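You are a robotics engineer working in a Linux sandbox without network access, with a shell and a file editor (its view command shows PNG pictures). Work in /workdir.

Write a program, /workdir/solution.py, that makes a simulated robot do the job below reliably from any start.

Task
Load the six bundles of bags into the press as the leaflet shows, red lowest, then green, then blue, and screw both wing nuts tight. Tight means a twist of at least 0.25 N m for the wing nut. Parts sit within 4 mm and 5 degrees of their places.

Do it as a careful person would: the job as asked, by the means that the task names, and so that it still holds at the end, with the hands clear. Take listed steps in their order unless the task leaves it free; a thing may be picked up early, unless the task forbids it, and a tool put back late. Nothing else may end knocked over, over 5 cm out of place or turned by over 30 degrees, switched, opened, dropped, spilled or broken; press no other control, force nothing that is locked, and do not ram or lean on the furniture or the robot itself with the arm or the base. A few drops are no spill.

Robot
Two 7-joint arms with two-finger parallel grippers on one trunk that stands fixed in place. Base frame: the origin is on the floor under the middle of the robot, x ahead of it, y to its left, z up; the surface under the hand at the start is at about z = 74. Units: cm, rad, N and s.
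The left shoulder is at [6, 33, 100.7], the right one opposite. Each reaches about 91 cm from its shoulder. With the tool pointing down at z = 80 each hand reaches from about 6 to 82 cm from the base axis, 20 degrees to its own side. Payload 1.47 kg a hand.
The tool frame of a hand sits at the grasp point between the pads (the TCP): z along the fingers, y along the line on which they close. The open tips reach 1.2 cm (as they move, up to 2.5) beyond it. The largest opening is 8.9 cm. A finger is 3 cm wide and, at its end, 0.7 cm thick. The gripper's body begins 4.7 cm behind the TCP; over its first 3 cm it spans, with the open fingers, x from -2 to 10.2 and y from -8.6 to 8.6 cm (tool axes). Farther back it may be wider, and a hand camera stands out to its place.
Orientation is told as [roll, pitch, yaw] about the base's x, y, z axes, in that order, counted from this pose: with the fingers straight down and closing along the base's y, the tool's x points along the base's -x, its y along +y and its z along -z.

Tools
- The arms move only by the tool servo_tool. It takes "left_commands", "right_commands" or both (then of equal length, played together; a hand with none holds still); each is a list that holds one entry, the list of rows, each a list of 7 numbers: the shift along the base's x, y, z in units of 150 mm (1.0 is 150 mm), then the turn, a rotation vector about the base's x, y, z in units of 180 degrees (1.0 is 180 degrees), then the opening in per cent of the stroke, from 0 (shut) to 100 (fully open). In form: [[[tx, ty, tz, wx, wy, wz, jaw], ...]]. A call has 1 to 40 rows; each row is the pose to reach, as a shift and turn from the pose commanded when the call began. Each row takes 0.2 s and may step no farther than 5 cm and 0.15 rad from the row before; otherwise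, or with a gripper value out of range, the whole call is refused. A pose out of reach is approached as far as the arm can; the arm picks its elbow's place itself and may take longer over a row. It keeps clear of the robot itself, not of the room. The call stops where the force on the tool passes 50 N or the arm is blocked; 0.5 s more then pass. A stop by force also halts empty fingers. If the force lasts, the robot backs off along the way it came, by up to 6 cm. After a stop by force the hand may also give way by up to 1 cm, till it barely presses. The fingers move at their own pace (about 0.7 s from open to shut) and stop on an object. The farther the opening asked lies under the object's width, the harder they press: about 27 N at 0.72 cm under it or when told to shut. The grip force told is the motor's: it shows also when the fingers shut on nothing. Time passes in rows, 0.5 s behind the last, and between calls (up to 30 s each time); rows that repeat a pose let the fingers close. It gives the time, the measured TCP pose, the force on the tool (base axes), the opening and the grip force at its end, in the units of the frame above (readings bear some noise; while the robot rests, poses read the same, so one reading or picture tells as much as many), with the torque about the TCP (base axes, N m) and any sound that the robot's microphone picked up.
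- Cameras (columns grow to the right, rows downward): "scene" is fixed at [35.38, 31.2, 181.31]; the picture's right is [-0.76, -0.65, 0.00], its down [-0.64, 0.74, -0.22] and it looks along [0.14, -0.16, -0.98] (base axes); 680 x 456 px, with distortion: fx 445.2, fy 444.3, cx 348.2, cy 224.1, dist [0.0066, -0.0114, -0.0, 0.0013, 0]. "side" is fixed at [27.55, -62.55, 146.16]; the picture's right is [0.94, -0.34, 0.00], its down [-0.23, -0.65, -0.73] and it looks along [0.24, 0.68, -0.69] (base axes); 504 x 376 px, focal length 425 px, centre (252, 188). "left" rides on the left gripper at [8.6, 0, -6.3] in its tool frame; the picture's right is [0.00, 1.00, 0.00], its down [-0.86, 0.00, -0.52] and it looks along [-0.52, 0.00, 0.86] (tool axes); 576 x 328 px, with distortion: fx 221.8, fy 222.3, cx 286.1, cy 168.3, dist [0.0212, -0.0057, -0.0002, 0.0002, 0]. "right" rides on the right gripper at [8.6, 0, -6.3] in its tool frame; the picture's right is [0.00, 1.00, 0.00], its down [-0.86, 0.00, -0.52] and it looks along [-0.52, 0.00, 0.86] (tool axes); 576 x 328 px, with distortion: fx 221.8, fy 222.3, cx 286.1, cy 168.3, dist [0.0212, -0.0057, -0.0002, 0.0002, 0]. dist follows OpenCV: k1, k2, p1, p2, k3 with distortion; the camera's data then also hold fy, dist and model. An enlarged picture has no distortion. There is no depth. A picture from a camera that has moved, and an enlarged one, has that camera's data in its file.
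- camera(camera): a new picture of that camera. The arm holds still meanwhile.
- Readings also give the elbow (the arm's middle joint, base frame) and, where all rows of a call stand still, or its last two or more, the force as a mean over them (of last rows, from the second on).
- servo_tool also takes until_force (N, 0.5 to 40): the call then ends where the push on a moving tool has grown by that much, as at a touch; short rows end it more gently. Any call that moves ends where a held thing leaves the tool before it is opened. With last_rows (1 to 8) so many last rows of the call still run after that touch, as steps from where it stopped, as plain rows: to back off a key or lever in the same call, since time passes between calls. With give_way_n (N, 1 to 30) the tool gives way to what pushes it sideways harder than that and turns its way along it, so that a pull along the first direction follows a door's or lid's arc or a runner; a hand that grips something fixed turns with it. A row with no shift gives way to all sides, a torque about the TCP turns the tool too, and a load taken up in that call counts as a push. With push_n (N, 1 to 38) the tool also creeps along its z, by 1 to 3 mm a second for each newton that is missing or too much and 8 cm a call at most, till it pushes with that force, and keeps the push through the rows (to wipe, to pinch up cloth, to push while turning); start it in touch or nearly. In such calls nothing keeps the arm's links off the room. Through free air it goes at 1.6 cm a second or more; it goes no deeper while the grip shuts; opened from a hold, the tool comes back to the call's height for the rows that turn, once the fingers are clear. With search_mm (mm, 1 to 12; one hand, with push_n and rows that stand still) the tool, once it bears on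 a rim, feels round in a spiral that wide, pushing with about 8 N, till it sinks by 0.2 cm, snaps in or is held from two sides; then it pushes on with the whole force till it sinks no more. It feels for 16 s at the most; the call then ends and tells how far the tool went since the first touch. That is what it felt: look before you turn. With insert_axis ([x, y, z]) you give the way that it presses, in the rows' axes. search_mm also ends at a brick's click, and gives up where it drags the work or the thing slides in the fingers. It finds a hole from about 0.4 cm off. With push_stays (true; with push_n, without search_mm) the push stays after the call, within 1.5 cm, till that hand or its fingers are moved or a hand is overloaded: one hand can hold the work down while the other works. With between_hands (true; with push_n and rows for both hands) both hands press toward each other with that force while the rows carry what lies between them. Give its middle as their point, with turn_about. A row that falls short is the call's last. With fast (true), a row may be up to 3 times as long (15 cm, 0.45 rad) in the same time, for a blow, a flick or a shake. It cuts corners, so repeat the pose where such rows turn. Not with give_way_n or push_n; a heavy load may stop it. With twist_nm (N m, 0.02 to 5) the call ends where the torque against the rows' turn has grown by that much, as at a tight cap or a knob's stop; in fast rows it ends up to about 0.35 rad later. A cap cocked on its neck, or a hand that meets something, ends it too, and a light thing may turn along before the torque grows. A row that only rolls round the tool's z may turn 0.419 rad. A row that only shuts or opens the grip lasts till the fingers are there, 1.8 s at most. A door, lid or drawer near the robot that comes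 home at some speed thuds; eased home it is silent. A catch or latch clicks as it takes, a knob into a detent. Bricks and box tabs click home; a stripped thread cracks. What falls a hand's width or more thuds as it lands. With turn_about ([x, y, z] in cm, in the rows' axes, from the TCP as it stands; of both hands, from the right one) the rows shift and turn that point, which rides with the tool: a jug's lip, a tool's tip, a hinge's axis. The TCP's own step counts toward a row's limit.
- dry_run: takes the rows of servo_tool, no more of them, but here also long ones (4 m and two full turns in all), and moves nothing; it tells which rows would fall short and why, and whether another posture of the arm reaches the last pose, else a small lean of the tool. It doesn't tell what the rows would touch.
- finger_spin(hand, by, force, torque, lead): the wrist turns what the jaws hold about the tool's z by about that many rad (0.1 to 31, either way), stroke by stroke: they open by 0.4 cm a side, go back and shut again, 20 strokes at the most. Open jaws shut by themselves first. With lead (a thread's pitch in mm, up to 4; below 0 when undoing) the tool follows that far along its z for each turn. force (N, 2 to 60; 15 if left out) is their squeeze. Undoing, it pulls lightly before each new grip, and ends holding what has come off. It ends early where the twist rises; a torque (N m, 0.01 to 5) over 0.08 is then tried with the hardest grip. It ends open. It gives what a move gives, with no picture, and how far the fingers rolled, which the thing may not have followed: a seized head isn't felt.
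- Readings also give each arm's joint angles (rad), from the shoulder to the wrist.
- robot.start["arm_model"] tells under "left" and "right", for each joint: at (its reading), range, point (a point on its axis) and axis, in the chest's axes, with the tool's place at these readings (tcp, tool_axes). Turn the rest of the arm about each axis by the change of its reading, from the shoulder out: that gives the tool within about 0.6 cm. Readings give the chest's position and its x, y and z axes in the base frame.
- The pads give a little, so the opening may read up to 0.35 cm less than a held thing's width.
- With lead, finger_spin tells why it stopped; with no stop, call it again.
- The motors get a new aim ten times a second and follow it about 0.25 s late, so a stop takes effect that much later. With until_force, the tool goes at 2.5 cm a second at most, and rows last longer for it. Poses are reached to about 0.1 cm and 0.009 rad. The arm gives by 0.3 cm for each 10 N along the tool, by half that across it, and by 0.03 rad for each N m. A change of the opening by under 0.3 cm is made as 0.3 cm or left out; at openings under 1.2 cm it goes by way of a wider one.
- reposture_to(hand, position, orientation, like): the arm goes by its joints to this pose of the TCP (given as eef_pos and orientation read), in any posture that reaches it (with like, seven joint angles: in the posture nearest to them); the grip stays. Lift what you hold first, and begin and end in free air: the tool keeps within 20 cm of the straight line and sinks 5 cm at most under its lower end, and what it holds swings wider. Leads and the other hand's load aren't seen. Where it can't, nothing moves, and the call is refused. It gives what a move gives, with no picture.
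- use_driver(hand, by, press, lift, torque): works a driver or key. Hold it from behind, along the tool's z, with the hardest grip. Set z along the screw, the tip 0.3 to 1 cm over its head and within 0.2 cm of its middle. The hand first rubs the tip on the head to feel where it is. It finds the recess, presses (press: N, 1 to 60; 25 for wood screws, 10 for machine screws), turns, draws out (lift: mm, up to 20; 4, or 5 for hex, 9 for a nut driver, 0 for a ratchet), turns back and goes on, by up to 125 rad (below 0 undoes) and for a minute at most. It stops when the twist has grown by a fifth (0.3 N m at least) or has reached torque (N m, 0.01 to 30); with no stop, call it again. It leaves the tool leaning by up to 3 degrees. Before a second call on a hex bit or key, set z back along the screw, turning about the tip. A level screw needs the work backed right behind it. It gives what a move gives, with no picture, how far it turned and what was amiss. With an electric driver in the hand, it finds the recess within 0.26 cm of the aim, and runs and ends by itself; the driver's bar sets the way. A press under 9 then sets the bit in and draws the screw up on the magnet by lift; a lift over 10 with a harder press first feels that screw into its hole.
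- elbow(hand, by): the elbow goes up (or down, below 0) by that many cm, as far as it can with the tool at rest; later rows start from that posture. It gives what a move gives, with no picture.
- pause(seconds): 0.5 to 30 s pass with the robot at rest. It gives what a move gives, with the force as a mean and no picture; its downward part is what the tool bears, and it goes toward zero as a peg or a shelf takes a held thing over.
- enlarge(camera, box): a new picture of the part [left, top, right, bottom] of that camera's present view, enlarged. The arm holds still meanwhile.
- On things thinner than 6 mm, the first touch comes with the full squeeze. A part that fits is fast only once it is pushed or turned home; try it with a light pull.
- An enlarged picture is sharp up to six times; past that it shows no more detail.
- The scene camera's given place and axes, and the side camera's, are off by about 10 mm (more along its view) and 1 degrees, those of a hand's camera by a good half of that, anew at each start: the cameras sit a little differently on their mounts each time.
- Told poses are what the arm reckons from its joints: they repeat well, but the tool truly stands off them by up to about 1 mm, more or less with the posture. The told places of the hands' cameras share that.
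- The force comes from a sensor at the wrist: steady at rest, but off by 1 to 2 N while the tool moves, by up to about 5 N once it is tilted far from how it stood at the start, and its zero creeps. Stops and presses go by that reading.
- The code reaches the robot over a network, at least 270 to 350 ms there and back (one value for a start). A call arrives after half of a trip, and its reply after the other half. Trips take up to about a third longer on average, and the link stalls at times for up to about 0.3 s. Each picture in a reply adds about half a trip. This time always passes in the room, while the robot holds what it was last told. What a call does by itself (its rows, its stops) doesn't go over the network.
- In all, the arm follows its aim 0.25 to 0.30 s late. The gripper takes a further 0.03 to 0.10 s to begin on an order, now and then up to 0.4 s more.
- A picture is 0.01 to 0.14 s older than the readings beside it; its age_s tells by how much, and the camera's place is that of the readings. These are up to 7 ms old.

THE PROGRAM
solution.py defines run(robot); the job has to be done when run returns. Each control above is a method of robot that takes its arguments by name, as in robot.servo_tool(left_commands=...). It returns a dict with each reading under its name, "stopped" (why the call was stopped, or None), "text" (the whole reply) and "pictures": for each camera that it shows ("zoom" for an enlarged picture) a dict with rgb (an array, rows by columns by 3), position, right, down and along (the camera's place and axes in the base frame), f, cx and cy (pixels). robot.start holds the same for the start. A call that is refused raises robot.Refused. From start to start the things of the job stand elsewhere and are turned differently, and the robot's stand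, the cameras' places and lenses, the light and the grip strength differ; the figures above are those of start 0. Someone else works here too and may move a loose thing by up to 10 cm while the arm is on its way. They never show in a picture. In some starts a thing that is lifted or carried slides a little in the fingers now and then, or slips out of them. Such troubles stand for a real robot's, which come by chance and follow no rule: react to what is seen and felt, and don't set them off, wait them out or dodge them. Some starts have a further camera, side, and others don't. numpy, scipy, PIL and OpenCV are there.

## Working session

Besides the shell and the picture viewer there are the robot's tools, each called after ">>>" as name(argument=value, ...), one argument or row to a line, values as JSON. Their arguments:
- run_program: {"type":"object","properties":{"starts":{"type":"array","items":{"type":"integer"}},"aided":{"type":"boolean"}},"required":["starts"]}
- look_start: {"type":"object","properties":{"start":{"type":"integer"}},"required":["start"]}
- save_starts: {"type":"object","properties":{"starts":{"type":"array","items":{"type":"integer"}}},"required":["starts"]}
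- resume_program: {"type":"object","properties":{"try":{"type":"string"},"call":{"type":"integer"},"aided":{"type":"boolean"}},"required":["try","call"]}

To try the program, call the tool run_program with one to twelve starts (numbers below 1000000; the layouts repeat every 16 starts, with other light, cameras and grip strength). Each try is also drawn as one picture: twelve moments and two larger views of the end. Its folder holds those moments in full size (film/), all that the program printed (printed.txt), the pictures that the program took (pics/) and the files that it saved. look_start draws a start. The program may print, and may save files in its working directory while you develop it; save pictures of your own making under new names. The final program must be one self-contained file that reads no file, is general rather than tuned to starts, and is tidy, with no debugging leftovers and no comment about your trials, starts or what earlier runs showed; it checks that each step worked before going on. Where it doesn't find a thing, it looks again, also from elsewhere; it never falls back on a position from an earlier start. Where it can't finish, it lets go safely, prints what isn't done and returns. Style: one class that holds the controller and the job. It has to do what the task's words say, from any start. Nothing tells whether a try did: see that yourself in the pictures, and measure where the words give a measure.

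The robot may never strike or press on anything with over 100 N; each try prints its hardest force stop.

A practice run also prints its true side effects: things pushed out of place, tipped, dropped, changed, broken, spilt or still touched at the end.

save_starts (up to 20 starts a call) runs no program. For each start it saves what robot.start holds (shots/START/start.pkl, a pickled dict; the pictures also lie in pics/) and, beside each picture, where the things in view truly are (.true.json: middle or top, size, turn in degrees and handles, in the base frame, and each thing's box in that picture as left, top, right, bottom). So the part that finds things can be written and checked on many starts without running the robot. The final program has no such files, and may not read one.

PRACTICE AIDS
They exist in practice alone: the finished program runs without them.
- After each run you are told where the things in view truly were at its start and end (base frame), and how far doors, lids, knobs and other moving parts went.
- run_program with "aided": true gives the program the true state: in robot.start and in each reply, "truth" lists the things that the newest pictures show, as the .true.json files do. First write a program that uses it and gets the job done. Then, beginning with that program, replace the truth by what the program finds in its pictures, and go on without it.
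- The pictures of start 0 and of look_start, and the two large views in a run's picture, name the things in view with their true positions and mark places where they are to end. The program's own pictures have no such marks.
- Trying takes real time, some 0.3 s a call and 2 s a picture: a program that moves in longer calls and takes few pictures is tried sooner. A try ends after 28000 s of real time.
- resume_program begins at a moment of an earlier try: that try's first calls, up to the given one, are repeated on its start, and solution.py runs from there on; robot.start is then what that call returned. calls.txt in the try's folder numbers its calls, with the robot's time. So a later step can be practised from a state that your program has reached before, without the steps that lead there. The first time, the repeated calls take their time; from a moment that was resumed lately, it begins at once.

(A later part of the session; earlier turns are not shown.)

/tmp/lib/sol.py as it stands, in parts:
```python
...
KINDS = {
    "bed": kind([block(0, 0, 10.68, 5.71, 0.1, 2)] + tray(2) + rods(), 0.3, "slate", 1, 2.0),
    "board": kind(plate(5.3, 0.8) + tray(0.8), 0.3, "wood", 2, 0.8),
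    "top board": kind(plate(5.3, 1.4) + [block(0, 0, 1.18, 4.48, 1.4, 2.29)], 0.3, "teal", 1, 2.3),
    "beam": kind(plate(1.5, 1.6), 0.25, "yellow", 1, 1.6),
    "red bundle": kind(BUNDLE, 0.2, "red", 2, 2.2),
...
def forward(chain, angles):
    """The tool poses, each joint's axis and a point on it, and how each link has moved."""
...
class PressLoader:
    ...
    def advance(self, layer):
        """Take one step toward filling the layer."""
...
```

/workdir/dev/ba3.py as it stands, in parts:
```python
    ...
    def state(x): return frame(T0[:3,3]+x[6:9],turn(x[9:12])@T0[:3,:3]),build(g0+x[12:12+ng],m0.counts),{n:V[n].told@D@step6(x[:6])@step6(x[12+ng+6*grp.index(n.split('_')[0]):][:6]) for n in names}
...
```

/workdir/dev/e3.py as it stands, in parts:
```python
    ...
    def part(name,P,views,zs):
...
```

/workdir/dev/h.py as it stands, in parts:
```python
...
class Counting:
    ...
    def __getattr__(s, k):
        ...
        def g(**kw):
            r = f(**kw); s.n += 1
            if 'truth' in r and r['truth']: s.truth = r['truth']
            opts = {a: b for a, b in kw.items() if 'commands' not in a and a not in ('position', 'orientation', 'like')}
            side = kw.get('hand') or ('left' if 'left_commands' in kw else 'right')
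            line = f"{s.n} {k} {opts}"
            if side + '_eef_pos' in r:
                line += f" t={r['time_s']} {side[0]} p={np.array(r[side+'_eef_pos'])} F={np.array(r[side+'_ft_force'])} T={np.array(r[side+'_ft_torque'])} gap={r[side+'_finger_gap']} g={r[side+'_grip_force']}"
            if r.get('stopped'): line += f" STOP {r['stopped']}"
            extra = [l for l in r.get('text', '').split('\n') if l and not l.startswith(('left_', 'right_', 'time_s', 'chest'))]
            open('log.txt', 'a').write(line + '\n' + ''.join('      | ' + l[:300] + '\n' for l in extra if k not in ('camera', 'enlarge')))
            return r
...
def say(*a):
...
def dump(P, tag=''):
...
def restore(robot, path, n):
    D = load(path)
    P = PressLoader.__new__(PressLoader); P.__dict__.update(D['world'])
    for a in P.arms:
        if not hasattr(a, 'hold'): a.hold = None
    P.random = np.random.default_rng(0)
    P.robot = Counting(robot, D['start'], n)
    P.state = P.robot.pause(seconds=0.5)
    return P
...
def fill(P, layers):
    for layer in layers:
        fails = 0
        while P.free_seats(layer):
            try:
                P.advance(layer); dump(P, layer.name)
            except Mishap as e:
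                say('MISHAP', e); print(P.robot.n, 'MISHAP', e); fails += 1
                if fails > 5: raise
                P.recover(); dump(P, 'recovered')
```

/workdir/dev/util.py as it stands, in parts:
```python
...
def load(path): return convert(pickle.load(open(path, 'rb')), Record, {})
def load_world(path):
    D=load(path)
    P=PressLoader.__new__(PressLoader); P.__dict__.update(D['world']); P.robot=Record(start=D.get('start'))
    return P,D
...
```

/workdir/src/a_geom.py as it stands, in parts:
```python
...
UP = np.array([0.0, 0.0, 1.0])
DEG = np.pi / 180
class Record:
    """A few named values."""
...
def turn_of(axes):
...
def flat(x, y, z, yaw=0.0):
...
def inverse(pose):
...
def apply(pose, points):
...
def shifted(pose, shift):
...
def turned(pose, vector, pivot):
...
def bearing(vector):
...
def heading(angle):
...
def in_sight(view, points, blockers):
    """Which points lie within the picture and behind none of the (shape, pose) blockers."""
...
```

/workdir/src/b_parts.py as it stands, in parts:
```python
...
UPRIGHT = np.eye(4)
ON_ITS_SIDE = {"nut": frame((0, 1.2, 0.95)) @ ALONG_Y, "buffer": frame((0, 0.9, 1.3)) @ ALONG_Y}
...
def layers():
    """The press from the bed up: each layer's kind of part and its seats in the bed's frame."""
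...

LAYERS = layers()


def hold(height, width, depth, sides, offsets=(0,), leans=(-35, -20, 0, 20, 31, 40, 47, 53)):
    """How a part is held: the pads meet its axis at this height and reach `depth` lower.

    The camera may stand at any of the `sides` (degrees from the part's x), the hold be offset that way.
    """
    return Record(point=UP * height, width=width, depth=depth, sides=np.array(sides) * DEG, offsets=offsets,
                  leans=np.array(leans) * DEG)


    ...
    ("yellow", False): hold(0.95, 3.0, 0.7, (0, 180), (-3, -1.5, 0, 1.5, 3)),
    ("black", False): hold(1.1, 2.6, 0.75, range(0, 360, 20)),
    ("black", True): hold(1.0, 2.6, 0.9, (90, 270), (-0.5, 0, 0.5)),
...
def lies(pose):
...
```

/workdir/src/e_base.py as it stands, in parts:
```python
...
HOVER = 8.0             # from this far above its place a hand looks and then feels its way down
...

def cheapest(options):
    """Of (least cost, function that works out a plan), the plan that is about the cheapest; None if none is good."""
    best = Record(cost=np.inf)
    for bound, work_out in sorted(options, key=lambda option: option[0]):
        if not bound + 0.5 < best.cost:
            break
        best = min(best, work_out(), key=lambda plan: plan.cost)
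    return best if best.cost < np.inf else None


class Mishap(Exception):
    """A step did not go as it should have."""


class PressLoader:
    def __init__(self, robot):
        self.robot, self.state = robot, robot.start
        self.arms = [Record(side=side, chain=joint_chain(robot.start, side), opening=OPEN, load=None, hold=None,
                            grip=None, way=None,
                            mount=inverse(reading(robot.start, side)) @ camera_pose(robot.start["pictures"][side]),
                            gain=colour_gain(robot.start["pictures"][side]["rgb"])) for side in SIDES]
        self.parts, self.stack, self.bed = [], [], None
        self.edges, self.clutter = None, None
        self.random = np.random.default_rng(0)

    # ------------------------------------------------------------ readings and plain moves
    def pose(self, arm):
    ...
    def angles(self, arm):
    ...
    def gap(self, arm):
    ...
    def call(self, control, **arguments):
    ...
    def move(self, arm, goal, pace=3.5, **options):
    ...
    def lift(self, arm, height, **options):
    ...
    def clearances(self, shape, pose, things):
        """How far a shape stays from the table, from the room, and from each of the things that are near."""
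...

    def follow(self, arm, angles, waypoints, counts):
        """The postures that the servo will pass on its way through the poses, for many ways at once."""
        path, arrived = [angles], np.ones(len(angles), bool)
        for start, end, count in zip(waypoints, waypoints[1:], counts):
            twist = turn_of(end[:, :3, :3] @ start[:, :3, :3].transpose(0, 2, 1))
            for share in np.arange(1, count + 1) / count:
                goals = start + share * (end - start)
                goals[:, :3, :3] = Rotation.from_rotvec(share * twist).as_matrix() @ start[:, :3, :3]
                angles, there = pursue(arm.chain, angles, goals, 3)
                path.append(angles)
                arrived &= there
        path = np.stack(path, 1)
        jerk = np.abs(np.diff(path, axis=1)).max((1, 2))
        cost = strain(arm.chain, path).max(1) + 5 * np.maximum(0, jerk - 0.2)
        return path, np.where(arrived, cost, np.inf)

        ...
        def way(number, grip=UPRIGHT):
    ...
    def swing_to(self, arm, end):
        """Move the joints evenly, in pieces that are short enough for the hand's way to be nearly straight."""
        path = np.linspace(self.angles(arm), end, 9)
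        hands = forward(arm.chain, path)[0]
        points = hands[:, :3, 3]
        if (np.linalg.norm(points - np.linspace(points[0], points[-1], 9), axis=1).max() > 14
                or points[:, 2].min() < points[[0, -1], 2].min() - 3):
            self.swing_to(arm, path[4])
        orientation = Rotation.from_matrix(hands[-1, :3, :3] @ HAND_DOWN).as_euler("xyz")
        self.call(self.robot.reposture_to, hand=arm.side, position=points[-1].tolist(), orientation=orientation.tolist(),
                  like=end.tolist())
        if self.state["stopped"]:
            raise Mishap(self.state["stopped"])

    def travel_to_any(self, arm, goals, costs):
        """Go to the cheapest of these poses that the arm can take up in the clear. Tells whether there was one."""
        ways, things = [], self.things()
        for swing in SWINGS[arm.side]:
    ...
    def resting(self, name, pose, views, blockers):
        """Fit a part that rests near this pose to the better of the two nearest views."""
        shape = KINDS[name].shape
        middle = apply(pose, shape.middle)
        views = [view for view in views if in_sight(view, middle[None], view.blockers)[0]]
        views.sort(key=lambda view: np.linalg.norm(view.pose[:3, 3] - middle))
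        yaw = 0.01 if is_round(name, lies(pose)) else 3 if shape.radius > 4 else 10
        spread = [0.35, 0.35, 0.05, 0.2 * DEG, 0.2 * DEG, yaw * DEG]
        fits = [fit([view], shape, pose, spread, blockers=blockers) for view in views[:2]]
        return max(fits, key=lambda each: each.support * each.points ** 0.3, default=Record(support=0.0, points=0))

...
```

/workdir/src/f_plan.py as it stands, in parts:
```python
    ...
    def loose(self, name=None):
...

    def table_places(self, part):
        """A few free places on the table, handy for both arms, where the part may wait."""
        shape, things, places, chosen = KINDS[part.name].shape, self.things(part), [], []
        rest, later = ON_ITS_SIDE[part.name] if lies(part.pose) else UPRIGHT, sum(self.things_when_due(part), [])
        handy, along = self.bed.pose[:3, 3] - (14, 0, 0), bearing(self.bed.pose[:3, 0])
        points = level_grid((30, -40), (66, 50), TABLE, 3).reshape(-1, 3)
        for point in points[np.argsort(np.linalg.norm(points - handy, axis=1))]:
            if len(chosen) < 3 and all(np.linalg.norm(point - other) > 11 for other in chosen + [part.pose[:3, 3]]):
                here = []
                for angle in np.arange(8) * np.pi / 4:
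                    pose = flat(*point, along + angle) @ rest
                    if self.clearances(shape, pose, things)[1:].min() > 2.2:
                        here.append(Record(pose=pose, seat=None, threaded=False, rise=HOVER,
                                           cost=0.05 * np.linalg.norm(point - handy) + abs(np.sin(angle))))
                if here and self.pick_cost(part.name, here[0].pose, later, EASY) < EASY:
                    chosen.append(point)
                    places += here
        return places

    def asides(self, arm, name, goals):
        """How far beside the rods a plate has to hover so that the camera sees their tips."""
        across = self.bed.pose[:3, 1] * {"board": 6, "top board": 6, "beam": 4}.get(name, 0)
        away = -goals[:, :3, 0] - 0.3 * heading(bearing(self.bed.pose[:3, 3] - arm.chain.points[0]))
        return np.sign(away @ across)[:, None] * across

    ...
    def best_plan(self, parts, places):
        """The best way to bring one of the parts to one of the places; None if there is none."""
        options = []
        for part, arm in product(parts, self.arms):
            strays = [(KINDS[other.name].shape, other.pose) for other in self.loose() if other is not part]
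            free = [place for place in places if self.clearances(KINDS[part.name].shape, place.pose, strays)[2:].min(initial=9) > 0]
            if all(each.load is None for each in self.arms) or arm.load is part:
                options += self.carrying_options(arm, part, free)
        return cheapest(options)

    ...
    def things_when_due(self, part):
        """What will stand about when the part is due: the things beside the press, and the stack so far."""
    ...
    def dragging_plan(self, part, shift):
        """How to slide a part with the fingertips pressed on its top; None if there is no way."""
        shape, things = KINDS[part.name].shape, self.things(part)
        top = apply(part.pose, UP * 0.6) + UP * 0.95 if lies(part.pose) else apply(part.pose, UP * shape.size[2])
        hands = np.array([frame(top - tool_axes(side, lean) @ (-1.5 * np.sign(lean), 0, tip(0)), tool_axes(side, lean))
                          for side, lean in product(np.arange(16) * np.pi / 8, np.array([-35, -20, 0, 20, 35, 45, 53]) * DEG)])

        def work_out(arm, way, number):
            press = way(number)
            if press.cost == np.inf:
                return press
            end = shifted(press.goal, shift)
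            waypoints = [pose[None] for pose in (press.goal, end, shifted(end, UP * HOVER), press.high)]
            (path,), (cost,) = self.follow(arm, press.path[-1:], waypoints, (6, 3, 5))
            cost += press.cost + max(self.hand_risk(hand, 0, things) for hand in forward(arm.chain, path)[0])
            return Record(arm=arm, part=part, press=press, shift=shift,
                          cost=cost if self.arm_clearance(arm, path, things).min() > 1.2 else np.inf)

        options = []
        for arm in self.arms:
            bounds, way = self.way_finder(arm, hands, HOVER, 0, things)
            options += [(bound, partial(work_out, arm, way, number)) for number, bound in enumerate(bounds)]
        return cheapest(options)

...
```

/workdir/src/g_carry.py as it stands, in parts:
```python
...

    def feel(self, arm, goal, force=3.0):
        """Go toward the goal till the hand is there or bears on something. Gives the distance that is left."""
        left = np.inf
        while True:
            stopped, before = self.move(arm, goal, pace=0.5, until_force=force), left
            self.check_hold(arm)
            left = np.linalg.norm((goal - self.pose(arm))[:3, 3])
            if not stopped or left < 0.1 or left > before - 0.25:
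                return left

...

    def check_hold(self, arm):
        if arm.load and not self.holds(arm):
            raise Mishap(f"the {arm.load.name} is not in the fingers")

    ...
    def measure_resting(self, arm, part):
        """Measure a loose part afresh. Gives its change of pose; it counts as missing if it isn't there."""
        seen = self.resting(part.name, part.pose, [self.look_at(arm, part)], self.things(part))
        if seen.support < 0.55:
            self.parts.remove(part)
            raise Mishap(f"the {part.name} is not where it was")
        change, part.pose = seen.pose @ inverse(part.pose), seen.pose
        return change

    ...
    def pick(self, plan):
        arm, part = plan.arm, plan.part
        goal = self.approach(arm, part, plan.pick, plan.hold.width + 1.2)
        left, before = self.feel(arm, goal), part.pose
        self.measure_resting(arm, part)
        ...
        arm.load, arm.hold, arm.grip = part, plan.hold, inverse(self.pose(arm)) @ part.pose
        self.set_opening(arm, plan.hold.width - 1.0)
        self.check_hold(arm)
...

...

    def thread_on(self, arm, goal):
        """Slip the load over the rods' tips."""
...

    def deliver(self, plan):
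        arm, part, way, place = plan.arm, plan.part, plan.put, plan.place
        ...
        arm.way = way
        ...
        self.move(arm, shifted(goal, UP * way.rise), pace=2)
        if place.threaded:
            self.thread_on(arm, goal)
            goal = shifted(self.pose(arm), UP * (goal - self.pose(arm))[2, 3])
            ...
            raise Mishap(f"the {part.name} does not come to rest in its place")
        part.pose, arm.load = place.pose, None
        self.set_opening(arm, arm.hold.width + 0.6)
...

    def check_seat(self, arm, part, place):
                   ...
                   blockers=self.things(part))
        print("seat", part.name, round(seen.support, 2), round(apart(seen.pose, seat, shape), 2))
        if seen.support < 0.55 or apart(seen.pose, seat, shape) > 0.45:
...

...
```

View /tmp/a.png

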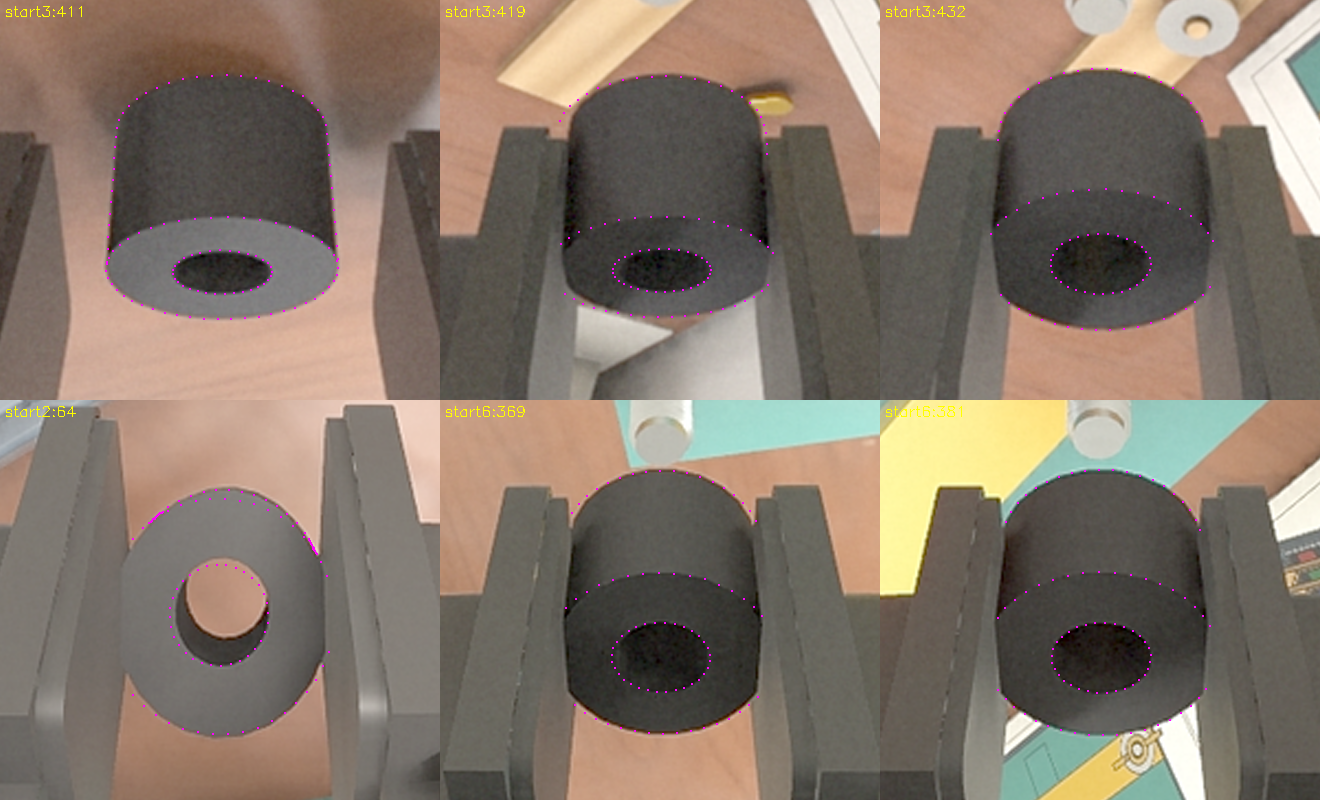

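```bash
cd /workdir/dev; python - <<'EOF'
from util import *
for f in sorted(glob.glob('/workdir/runs/016_*/fits/*.pkl')):
    d=load(f)
    if abs(d['spread'][0]-.25)<1e-6 and abs(d['spread'][2]-.15)<1e-6:
        sh=KINDS[d['name']].shape; rel=inverse(d['pose'])@d['result'].pose
        print(f.split('/')[3][-6:],f.split('/')[-1][:4],d['name'][:9].ljust(9),f"{d['result'].support:.2f}",(apply(rel,sh.middle)-sh.middle).round(2),np.degrees(turn_of(rel[:3,:3])).round(1))
EOF
cd ..; grep -h "^## fit" runs/016_*/log.txt | awk '{n=$3; if ($4!="sup") n=$3" "$4; for(i=1;i<=NF;i++) if($i=="sup") s=$(i+1); print n, s}' | sort | awk '{k=$1; v=$NF; a[k]=a[k]" "v} END{for(k in a) print k, substr(a[k],1,130)}'
```

```text
start3 0056 red bundl 1.00 [-0.08  0.01 -0.07] [-0.3 -0.3  0.2]
start3 0134 red bundl 1.00 [ 0.02 -0.07 -0.02] [0.  0.2 0.4]
start3 0175 board     0.97 [-0.05 -0.01  0.07] [-0.8  0.5 -0.1]
start3 0199 green bun 0.99 [-0.06 -0.05 -0.2 ] [ 0.4 -0.2  0.2]
start3 0235 green bun 1.00 [ 0.07 -0.04 -0.24] [ 0.1 -0.4  0.1]
start3 0260 board     0.85 [-0.01 -0.08 -0.03] [-0.2  0.1  0. ]
start3 0285 blue bund 1.00 [ 0.05  0.09 -0.24] [-0.5  0.7  0. ]
start3 0310 blue bund 1.00 [ 0.04 -0.05 -0.19] [-0.1  0.2 -0.1]
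start3 0335 top board 0.98 [-0.03 -0.06 -0.02] [-0.  -0.4 -0.1]
start3 0377 beam      0.99 [-0.08  0.08  0.15] [-0.   3.1 -0.1]
start3 0403 beam      1.00 [ 0.08 -0.03 -0.06] [-0.1  0.1  0.4]
start3 0439 buffer    0.80 [ 0.1   0.09 -0.07] [-0.2  0.   0. ]
start4 0107 red bundl 1.00 [-0.05 -0.06 -0.09] [0.1 0.1 0. ]
start4 0130 red bundl 1.00 [-0.08  0.   -0.09] [ 0.4 -0.4  0. ]
start4 0154 board     0.91 [-0.01 -0.05  0.03] [-0.1 -0.1 -0. ]
start4 0178 green bun 1.00 [-0.04 -0.06 -0.08] [0.2 0.  0.1]
start6 0109 red bundl 1.00 [ 0.09 -0.05 -0.08] [0.3 0.3 0.1]
start6 0134 red bundl 1.00 [-0.03  0.04 -0.08] [-0.1  0.2 -0.2]
start6 0169 board     0.94 [-0.04 -0.07 -0.01] [-0.2 -0.2 -0.1]
start6 0208 green bun 0.99 [ 0.03  0.09 -0.1 ] [ 0.3  0.2 -0.1]
start6 0232 green bun 1.00 [-0.01 -0.03 -0.09] [ 0.  -0.2 -0.2]
start6 0258 board     0.96 [-0.    0.05  0.03] [ 0.4 -0.3 -0.1]
start6 0281 blue bund 1.00 [-0.01 -0.01 -0.19] [ 0.3 -0.7  0.1]
start6 0304 blue bund 0.99 [ 0.05  0.02 -0.1 ] [ 0.1 -0.4  0.2]
start6 0329 top board 0.93 [ 0.02  0.05 -0.04] [0.3 0.1 0. ]
start6 0353 beam      1.00 [-0.05 -0.02 -0.07] [-0.   0.  -0.4]
bed  0.72 0.75 0.75 0.76 0.77 0.77 0.77 0.78 0.78 0.79 0.80 0.80 0.81 0.81 0.81 0.82 0.83 0.83 0.83 0.84 0.84 0.84 0.85 0.85 0.85 0.85
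buffer  0.53 0.57 0.61 0.65 0.65 0.70 0.72 0.74 0.76 0.78 0.80 0.83 0.84 0.86 0.87 0.89 0.90 0.92 0.92 0.92 0.92 0.93 0.93 0.94 0.94 0.94
board  0.30 0.32 0.33 0.40 0.73 0.79 0.80 0.82 0.82 0.82 0.83 0.83 0.83 0.84 0.84 0.85 0.85 0.85 0.85 0.85 0.87 0.88 0.88 0.88 0.88 0.88
red  0.92 0.93 0.94 0.94 0.94 0.95 0.97 0.97 0.97 0.97 0.97 0.98 0.98 0.98 0.98 0.99 0.99 1.00 1.00 1.00 1.00 1.00 1.00 1.00 1.00 1.00
beam  0.95 0.96 0.96 0.97 0.97 0.97 0.97 0.97 0.98 0.98 0.99 0.99 1.00 1.00 1.00 1.00 1.00 1.00
top  0.93 0.94 0.95 0.95 0.96 0.97 0.98 0.98 0.98 0.98
green  0.22 0.87 0.88 0.88 0.88 0.90 0.94 0.95 0.95 0.96 0.96 0.97 0.97 0.97 0.97 0.98 0.98 0.98 0.99 0.99 0.99 0.99 0.99 0.99 0.99 0.99
blue  0.94 0.96 0.96 0.96 0.97 0.98 0.98 0.98 0.98 0.98 0.99 0.99 1.00 1.00 1.00 1.00 1.00 1.00 1.00 1.00 1.00 1.00 1.00 1.00 1.00 1.00
```

```bash
cd /workdir; python - <<'EOF'
p='/workdir/src/b_parts.py'; s=open(p).read()
s=s.replace('''def hold(height, width, depth, sides, offsets=(0,), leans=(-35, -20, 0, 20, 31, 40, 47, 53)):
    """How a part is held: the pads meet its axis at this height and reach `depth` lower.

    The camera may stand at any of the `sides` (degrees from the part's x), the hold be offset that way.
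    """
    return Record(point=UP * height, width=width, depth=depth, sides=np.array(sides) * DEG, offsets=offsets,
                  leans=np.array(leans) * DEG)''','''def hold(height, width, depth, sides, offsets=(0,), leans=(-37, -20, 0, 20, 31, 40, 47, 53), squeeze=1.0):
    """How a part is held: the pads meet its axis at this height, reach `depth` lower and close in by `squeeze`.

    The camera may stand at any of the `sides` (degrees from the part's x), the hold be offset that way.
    """
    return Record(point=UP * height, width=width, depth=depth, sides=np.array(sides) * DEG, offsets=offsets,
                  leans=np.array(leans) * DEG, squeeze=squeeze)''')
s=s.replace("hold(1.1, 2.6, 0.75, range(0, 360, 20)),","hold(1.1, 2.6, 0.75, range(0, 360, 20), squeeze=0.2),")
open(p,'w').write(s)

p='/workdir/src/e_base.py'; s=open(p).read()
s=s.replace('''        views = [view for view in views if in_sight(view, middle[None], view.blockers)[0]]
''','''        views = [view for view in views if in_sight(view, apply(pose, shape.points[::5]), view.blockers).mean() > 0.3]
''')
s=s.replace('''        self.call(self.robot.reposture_to, hand=arm.side, position=points[-1].tolist(), orientation=orientation.tolist(),
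                  like=end.tolist())
        if self.state["stopped"]:''','''        try:
            self.call(self.robot.reposture_to, hand=arm.side, position=points[-1].tolist(),
                      orientation=orientation.tolist(), like=end.tolist())
        except Mishap:
            if not arm.load:
                raise
            any(self.move(arm, hand, until_force=8) for hand in forward(arm.chain, np.linspace(self.angles(arm), end, 7)[1:])[0])
        if self.state["stopped"]:''')
a=s.index("def cheapest(options):"); b=s.index("class Mishap")
s=s[:a]+s[b:]
s=s.replace('''    def follow(self, arm, angles, waypoints, counts):''','''    def cheapest(self, options):
        """Of (least cost, function that works out a plan), the plan that is about the cheapest; None if none is good.

        After mishaps the choice is loosened, so that the same one isn't met again and again.
        """
        best, least = None, np.inf
        extras = self.random.random(len(options)) * min(4, max(0, self.mishaps - 1))
        for number in np.argsort(extras + [bound for bound, _ in options]):
            bound, work_out = options[number]
            if not bound + extras[number] + 0.5 < least:
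                break
            plan = work_out()
            if plan.cost + extras[number] < least:
                best, least = plan, plan.cost + extras[number]
        return best

    def follow(self, arm, angles, waypoints, counts):''')
s=s.replace("        self.random = np.random.default_rng(0)\n","        self.random, self.mishaps = np.random.default_rng(0), 0\n")
open(p,'w').write(s)

p='/workdir/src/f_plan.py'; s=open(p).read()
s=s.replace("return cheapest(options)","return self.cheapest(options)")
s=s.replace("np.array([-35, -20, 0, 20, 35, 45, 53])","np.array([-35, -20, 0, 20, 35, 45, 53])")
s=s.replace('''    def table_places(self, part):
        """A few free places on the table, handy for both arms, where the part may wait."""
        shape, things, places, chosen = KINDS[part.name].shape, self.things(part), [], []
        rest, later = ON_ITS_SIDE[part.name] if lies(part.pose) else UPRIGHT, sum(self.things_when_due(part), [])''','''    def table_places(self, part, upright=False):
        """A few free places on the table, handy for both arms, where the part may wait."""
        shape, things, places, chosen = KINDS[part.name].shape, self.things(part), [], []
        rest = ON_ITS_SIDE[part.name] if lies(part.pose) and not upright else UPRIGHT
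        later = sum(self.things_when_due(part), [])''')
s=s.replace('''                    if self.clearances(shape, pose, things)[1:].min() > 2.2:''','''                    if pose[0, 2] > -0.3 and self.clearances(shape, pose, things)[1:].min() > 2.2:''')
s=s.replace('''    def asides(self''','''    def standing_places(self):
        """Places on the beam where a nut can be stood upright, to be taken anew from above."""
        return [Record(pose=self.bed.pose @ flat(0, 0, BEAM_TOP, side + askew * DEG), seat=None, threaded=False, rise=HOVER,
                       cost=0.01 * abs(askew)) for side, askew in product((0, np.pi), (-40, -20, 0, 20, 40))]

    def asides(self''')
open(p,'w').write(s)
p='/workdir/src/b_parts.py'; s=open(p).read()
s=s.replace("LAYERS = layers()\n","LAYERS = layers()\nBEAM_TOP = LAYERS[-3].seats[0][2, 3]\n")
open(p,'w').write(s)

p='/workdir/src/g_carry.py'; s=open(p).read()
a=s.index("    def feel("); b=s.index("    def check_hold")
s=s[:a]+'''    def feel(self, arm, goal, force=2.5):
        """Go toward the goal till the hand is there or bears on something. Gives how far above it the hand ends."""
        self.move(arm, goal, pace=0.5, until_force=force)
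        self.check_hold(arm)
        return self.pose(arm)[2, 3] - goal[2, 3]

    def holds(self, arm):
        return arm.load is not None and self.gap(arm) > arm.hold.width - 0.6 and self.state[f"{arm.side}_grip_force"] > 0.8

'''+s[b:]
s=s.replace("plan.hold.width - 1.0)","plan.hold.width - plan.hold.squeeze)")
a=s.index("    def thread_on("); b=s.index("    def deliver")
s=s[:a]+'''    def lower(self, arm, goal, slack, beyond):
        """Lower the load to within `slack` of the goal. Where it catches, lift it and try again a little aside."""
        aim, centre, caught, tries = goal, goal, np.inf, 0
        while True:
            height = self.feel(arm, shifted(aim, -UP * beyond)) - beyond
            print("height", round(height, 2), end=" ")
            if height < slack + min(0.15, 0.04 * tries):
                return
            if height < caught - 0.5:
                centre, caught, tries = aim, height, 0
            tries += 1
            if tries > 10:
                raise Mishap(f"the {arm.load.name} does not go down to its place")
            aim = shifted(centre, 0.08 * np.sqrt(tries) * heading(2.4 * tries))
            aim = turned(aim, UP * (tries // 3) * (-1) ** tries * 0.25 * DEG, (aim @ arm.grip)[:3, 3])
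            self.lift(arm, 0.7)
            self.move(arm, shifted(aim, UP * (height + 0.7)))

'''+s[b:]
a=s.index("        if place.threaded:\n            self.thread_on"); b=s.index("        part.pose, arm.load = place.pose, None")
s=s[:a]+'''        self.lower(arm, goal, *((0.4, 0.1) if place.threaded else (0.12, 0.6) if place.seat is not None else (0.5, 0.8)))
'''+s[b:]
a=s.index('        print("seat"'); b=s.index("            part.pose = seen.pose\n            raise Mishap(f\"the {part.name} is not in its seat")
s=s[:a]+'''        offset = apply(seen.pose, shape.middle) - apply(seat, shape.middle)
        askew = np.linalg.norm(turn_of(seen.pose[:3, :3] @ seat[:3, :3].T))
        print("seat", part.name, round(seen.support, 2), offset.round(2), round(askew / DEG, 1))
        limits = (0.4, 0.6, 7 * DEG) if place.threaded else (0.28, 0.15, 2.2 * DEG)
        if seen.support < 0.55 or (np.array([np.hypot(*offset[:2]), offset[2], askew]) > limits).any():
'''+s[b:]
open(p,'w').write(s)
p='/workdir/dev/h.py'; s=open(p).read()
s=s.replace("    P.random = np.random.default_rng(0)\n","    P.random, P.mishaps = np.random.default_rng(0), 0\n")
s=s.replace("            r = f(**kw); s.n += 1\n","""            try: r = f(**kw)
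            except s.Refused as e:
                say('REFUSED', k, e, {a: np.round(b, 2).tolist() if not isinstance(b, str) else b for a, b in kw.items() if 'commands' not in a}); raise
            s.n += 1
""")
s=s.replace("P.advance(layer); dump(P, layer.name)","P.advance(layer); dump(P, layer.name); P.mishaps = 0")
s=s.replace("fails += 1\n","fails += 1; P.mishaps += 1\n")
open(p,'w').write(s)
p='/workdir/dev/util.py'; s=open(p).read()
s=s.replace("P.robot=Record(start=D.get('start'))","P.robot=Record(start=D.get('start')); P.random,P.mishaps=np.random.default_rng(0),0")
open(p,'w').write(s)
EOF
dev/build.sh; cat > dev/p3.py <<'EOF'
from util import *
def desc(pl):
    if not pl: return 'none'
    f=lambda h: np.degrees(np.arctan2(h[2,0],-h[2,2]))
    return f"{pl.arm.side[0]}{pl.cost:.1f} pick {pl.pick.cost:.1f}/{f(pl.pick.goal):.0f} put {pl.put.cost:.1f}/{f(pl.put.goal):.0f}"
for st in sys.argv[1:]:
    P,D=load_world(f'/tmp/stacked_{st}.pkl')
    for n in P.loose('nut'):
        t=time.time()
        print(st,n.pose[:2,3].round(),'axis',round(np.degrees(bearing(n.pose[:3,2]))),'beam:',desc(P.best_plan([n],P.standing_places())),'| table:',desc(P.best_plan([n],P.table_places(n,True))),f'{time.time()-t:.0f}s',flush=True)
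EOF
cd dev; export OMP_NUM_THREADS=1; (python p3.py 0 1 2 3 4 5 6 7 > /tmp/o1 2>&1 &) ; timeout 500 python p3.py 8 9 10 11 12 13 14 2>&1 | tail -30; sleep 20; cat /tmp/o1
```

```text
1521 solution.py
8 [ 61. -15.] axis 82 beam: r2.2 pick 0.0/0 put 2.1/90 | table: none 5s
8 [ 74. -32.] axis 101 beam: r2.6 pick 0.4/0 put 2.1/90 | table: none 2s
9 [ 59. -35.] axis -140 beam: r2.3 pick 0.0/0 put 2.2/-90 | table: none 2s
9 [ 70. -39.] axis 85 beam: r2.4 pick 0.2/0 put 2.2/-90 | table: none 3s
10 [ 51. -35.] axis -16 beam: r2.7 pick 0.1/0 put 2.5/90 | table: none 3s
10 [ 81. -26.] axis -41 beam: none | table: none 0s
11 [ 66. -29.] axis 106 beam: r2.4 pick 0.0/0 put 2.3/-90 | table: none 3s
11 [ 53. -19.] axis -96 beam: r2.4 pick 0.0/0 put 2.3/-90 | table: none 3s
12 [ 87. -29.] axis 3 beam: none | table: none 0s
12 [ 71. -27.] axis 130 beam: none | table: none 2s
13 [ 68. -36.] axis -63 beam: r2.4 pick 0.2/0 put 2.2/-90 | table: none 2s
13 [ 83. -22.] axis -134 beam: r4.7 pick 2.0/53 put 1.3/-37 | table: none 2s
14 [ 87. -14.] axis 169 beam: r4.3 pick 1.6/53 put 1.3/-37 | table: none 2s
14 [ 75. -32.] axis 92 beam: r2.8 pick 0.8/0 put 1.9/90 | table: none 2s
0 [ 81. -21.] axis -79 beam: none | table: none 0s
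0 [84. -7.] axis -28 beam: none | table: none 0s
1 [ 53. -11.] axis 21 beam: l5.6 pick 3.1/0 put 2.4/-90 | table: none 2s
1 [ 74. -37.] axis -164 beam: r3.7 pick 1.4/0 put 2.2/-90 | table: none 2s
2 [53.  3.] axis -141 beam: l3.9 pick 0.3/53 put 2.3/-37 | table: none 6s
2 [ 78. -28.] axis 118 beam: r3.8 pick 0.9/53 put 1.5/-37 | table: none 2s
3 [ 57. -30.] axis 12 beam: r2.5 pick 0.0/0 put 2.4/90 | table: none 2s
3 [ 83. -29.] axis 1 beam: none | table: none 0s
4 [ 61. -12.] axis -82 beam: r3.0 pick 0.3/53 put 1.4/-37 | table: none 3s
4 [ 63. -26.] axis -127 beam: r2.2 pick 0.0/0 put 2.1/-90 | table: none 3s
5 [ 51. -36.] axis -123 beam: r2.3 pick 0.0/0 put 2.2/-90 | table: none 2s
5 [ 64. -40.] axis -70 beam: none | table: none 2s
6 [ 54. -21.] axis -88 beam: r2.3 pick 0.0/0 put 2.2/-90 | table: none 3s
6 [ 48. -28.] axis -49 beam: r2.3 pick 0.0/0 put 2.2/-90 | table: none 3s
7 [ 51. -35.] axis -64 beam: r2.3 pick 0.0/0 put 2.2/-90 | table: none 2s
7 [ 63. -35.] axis -63 beam: r2.2 pick 0.0/0 put 2.2/-90 | table: none 2s
```

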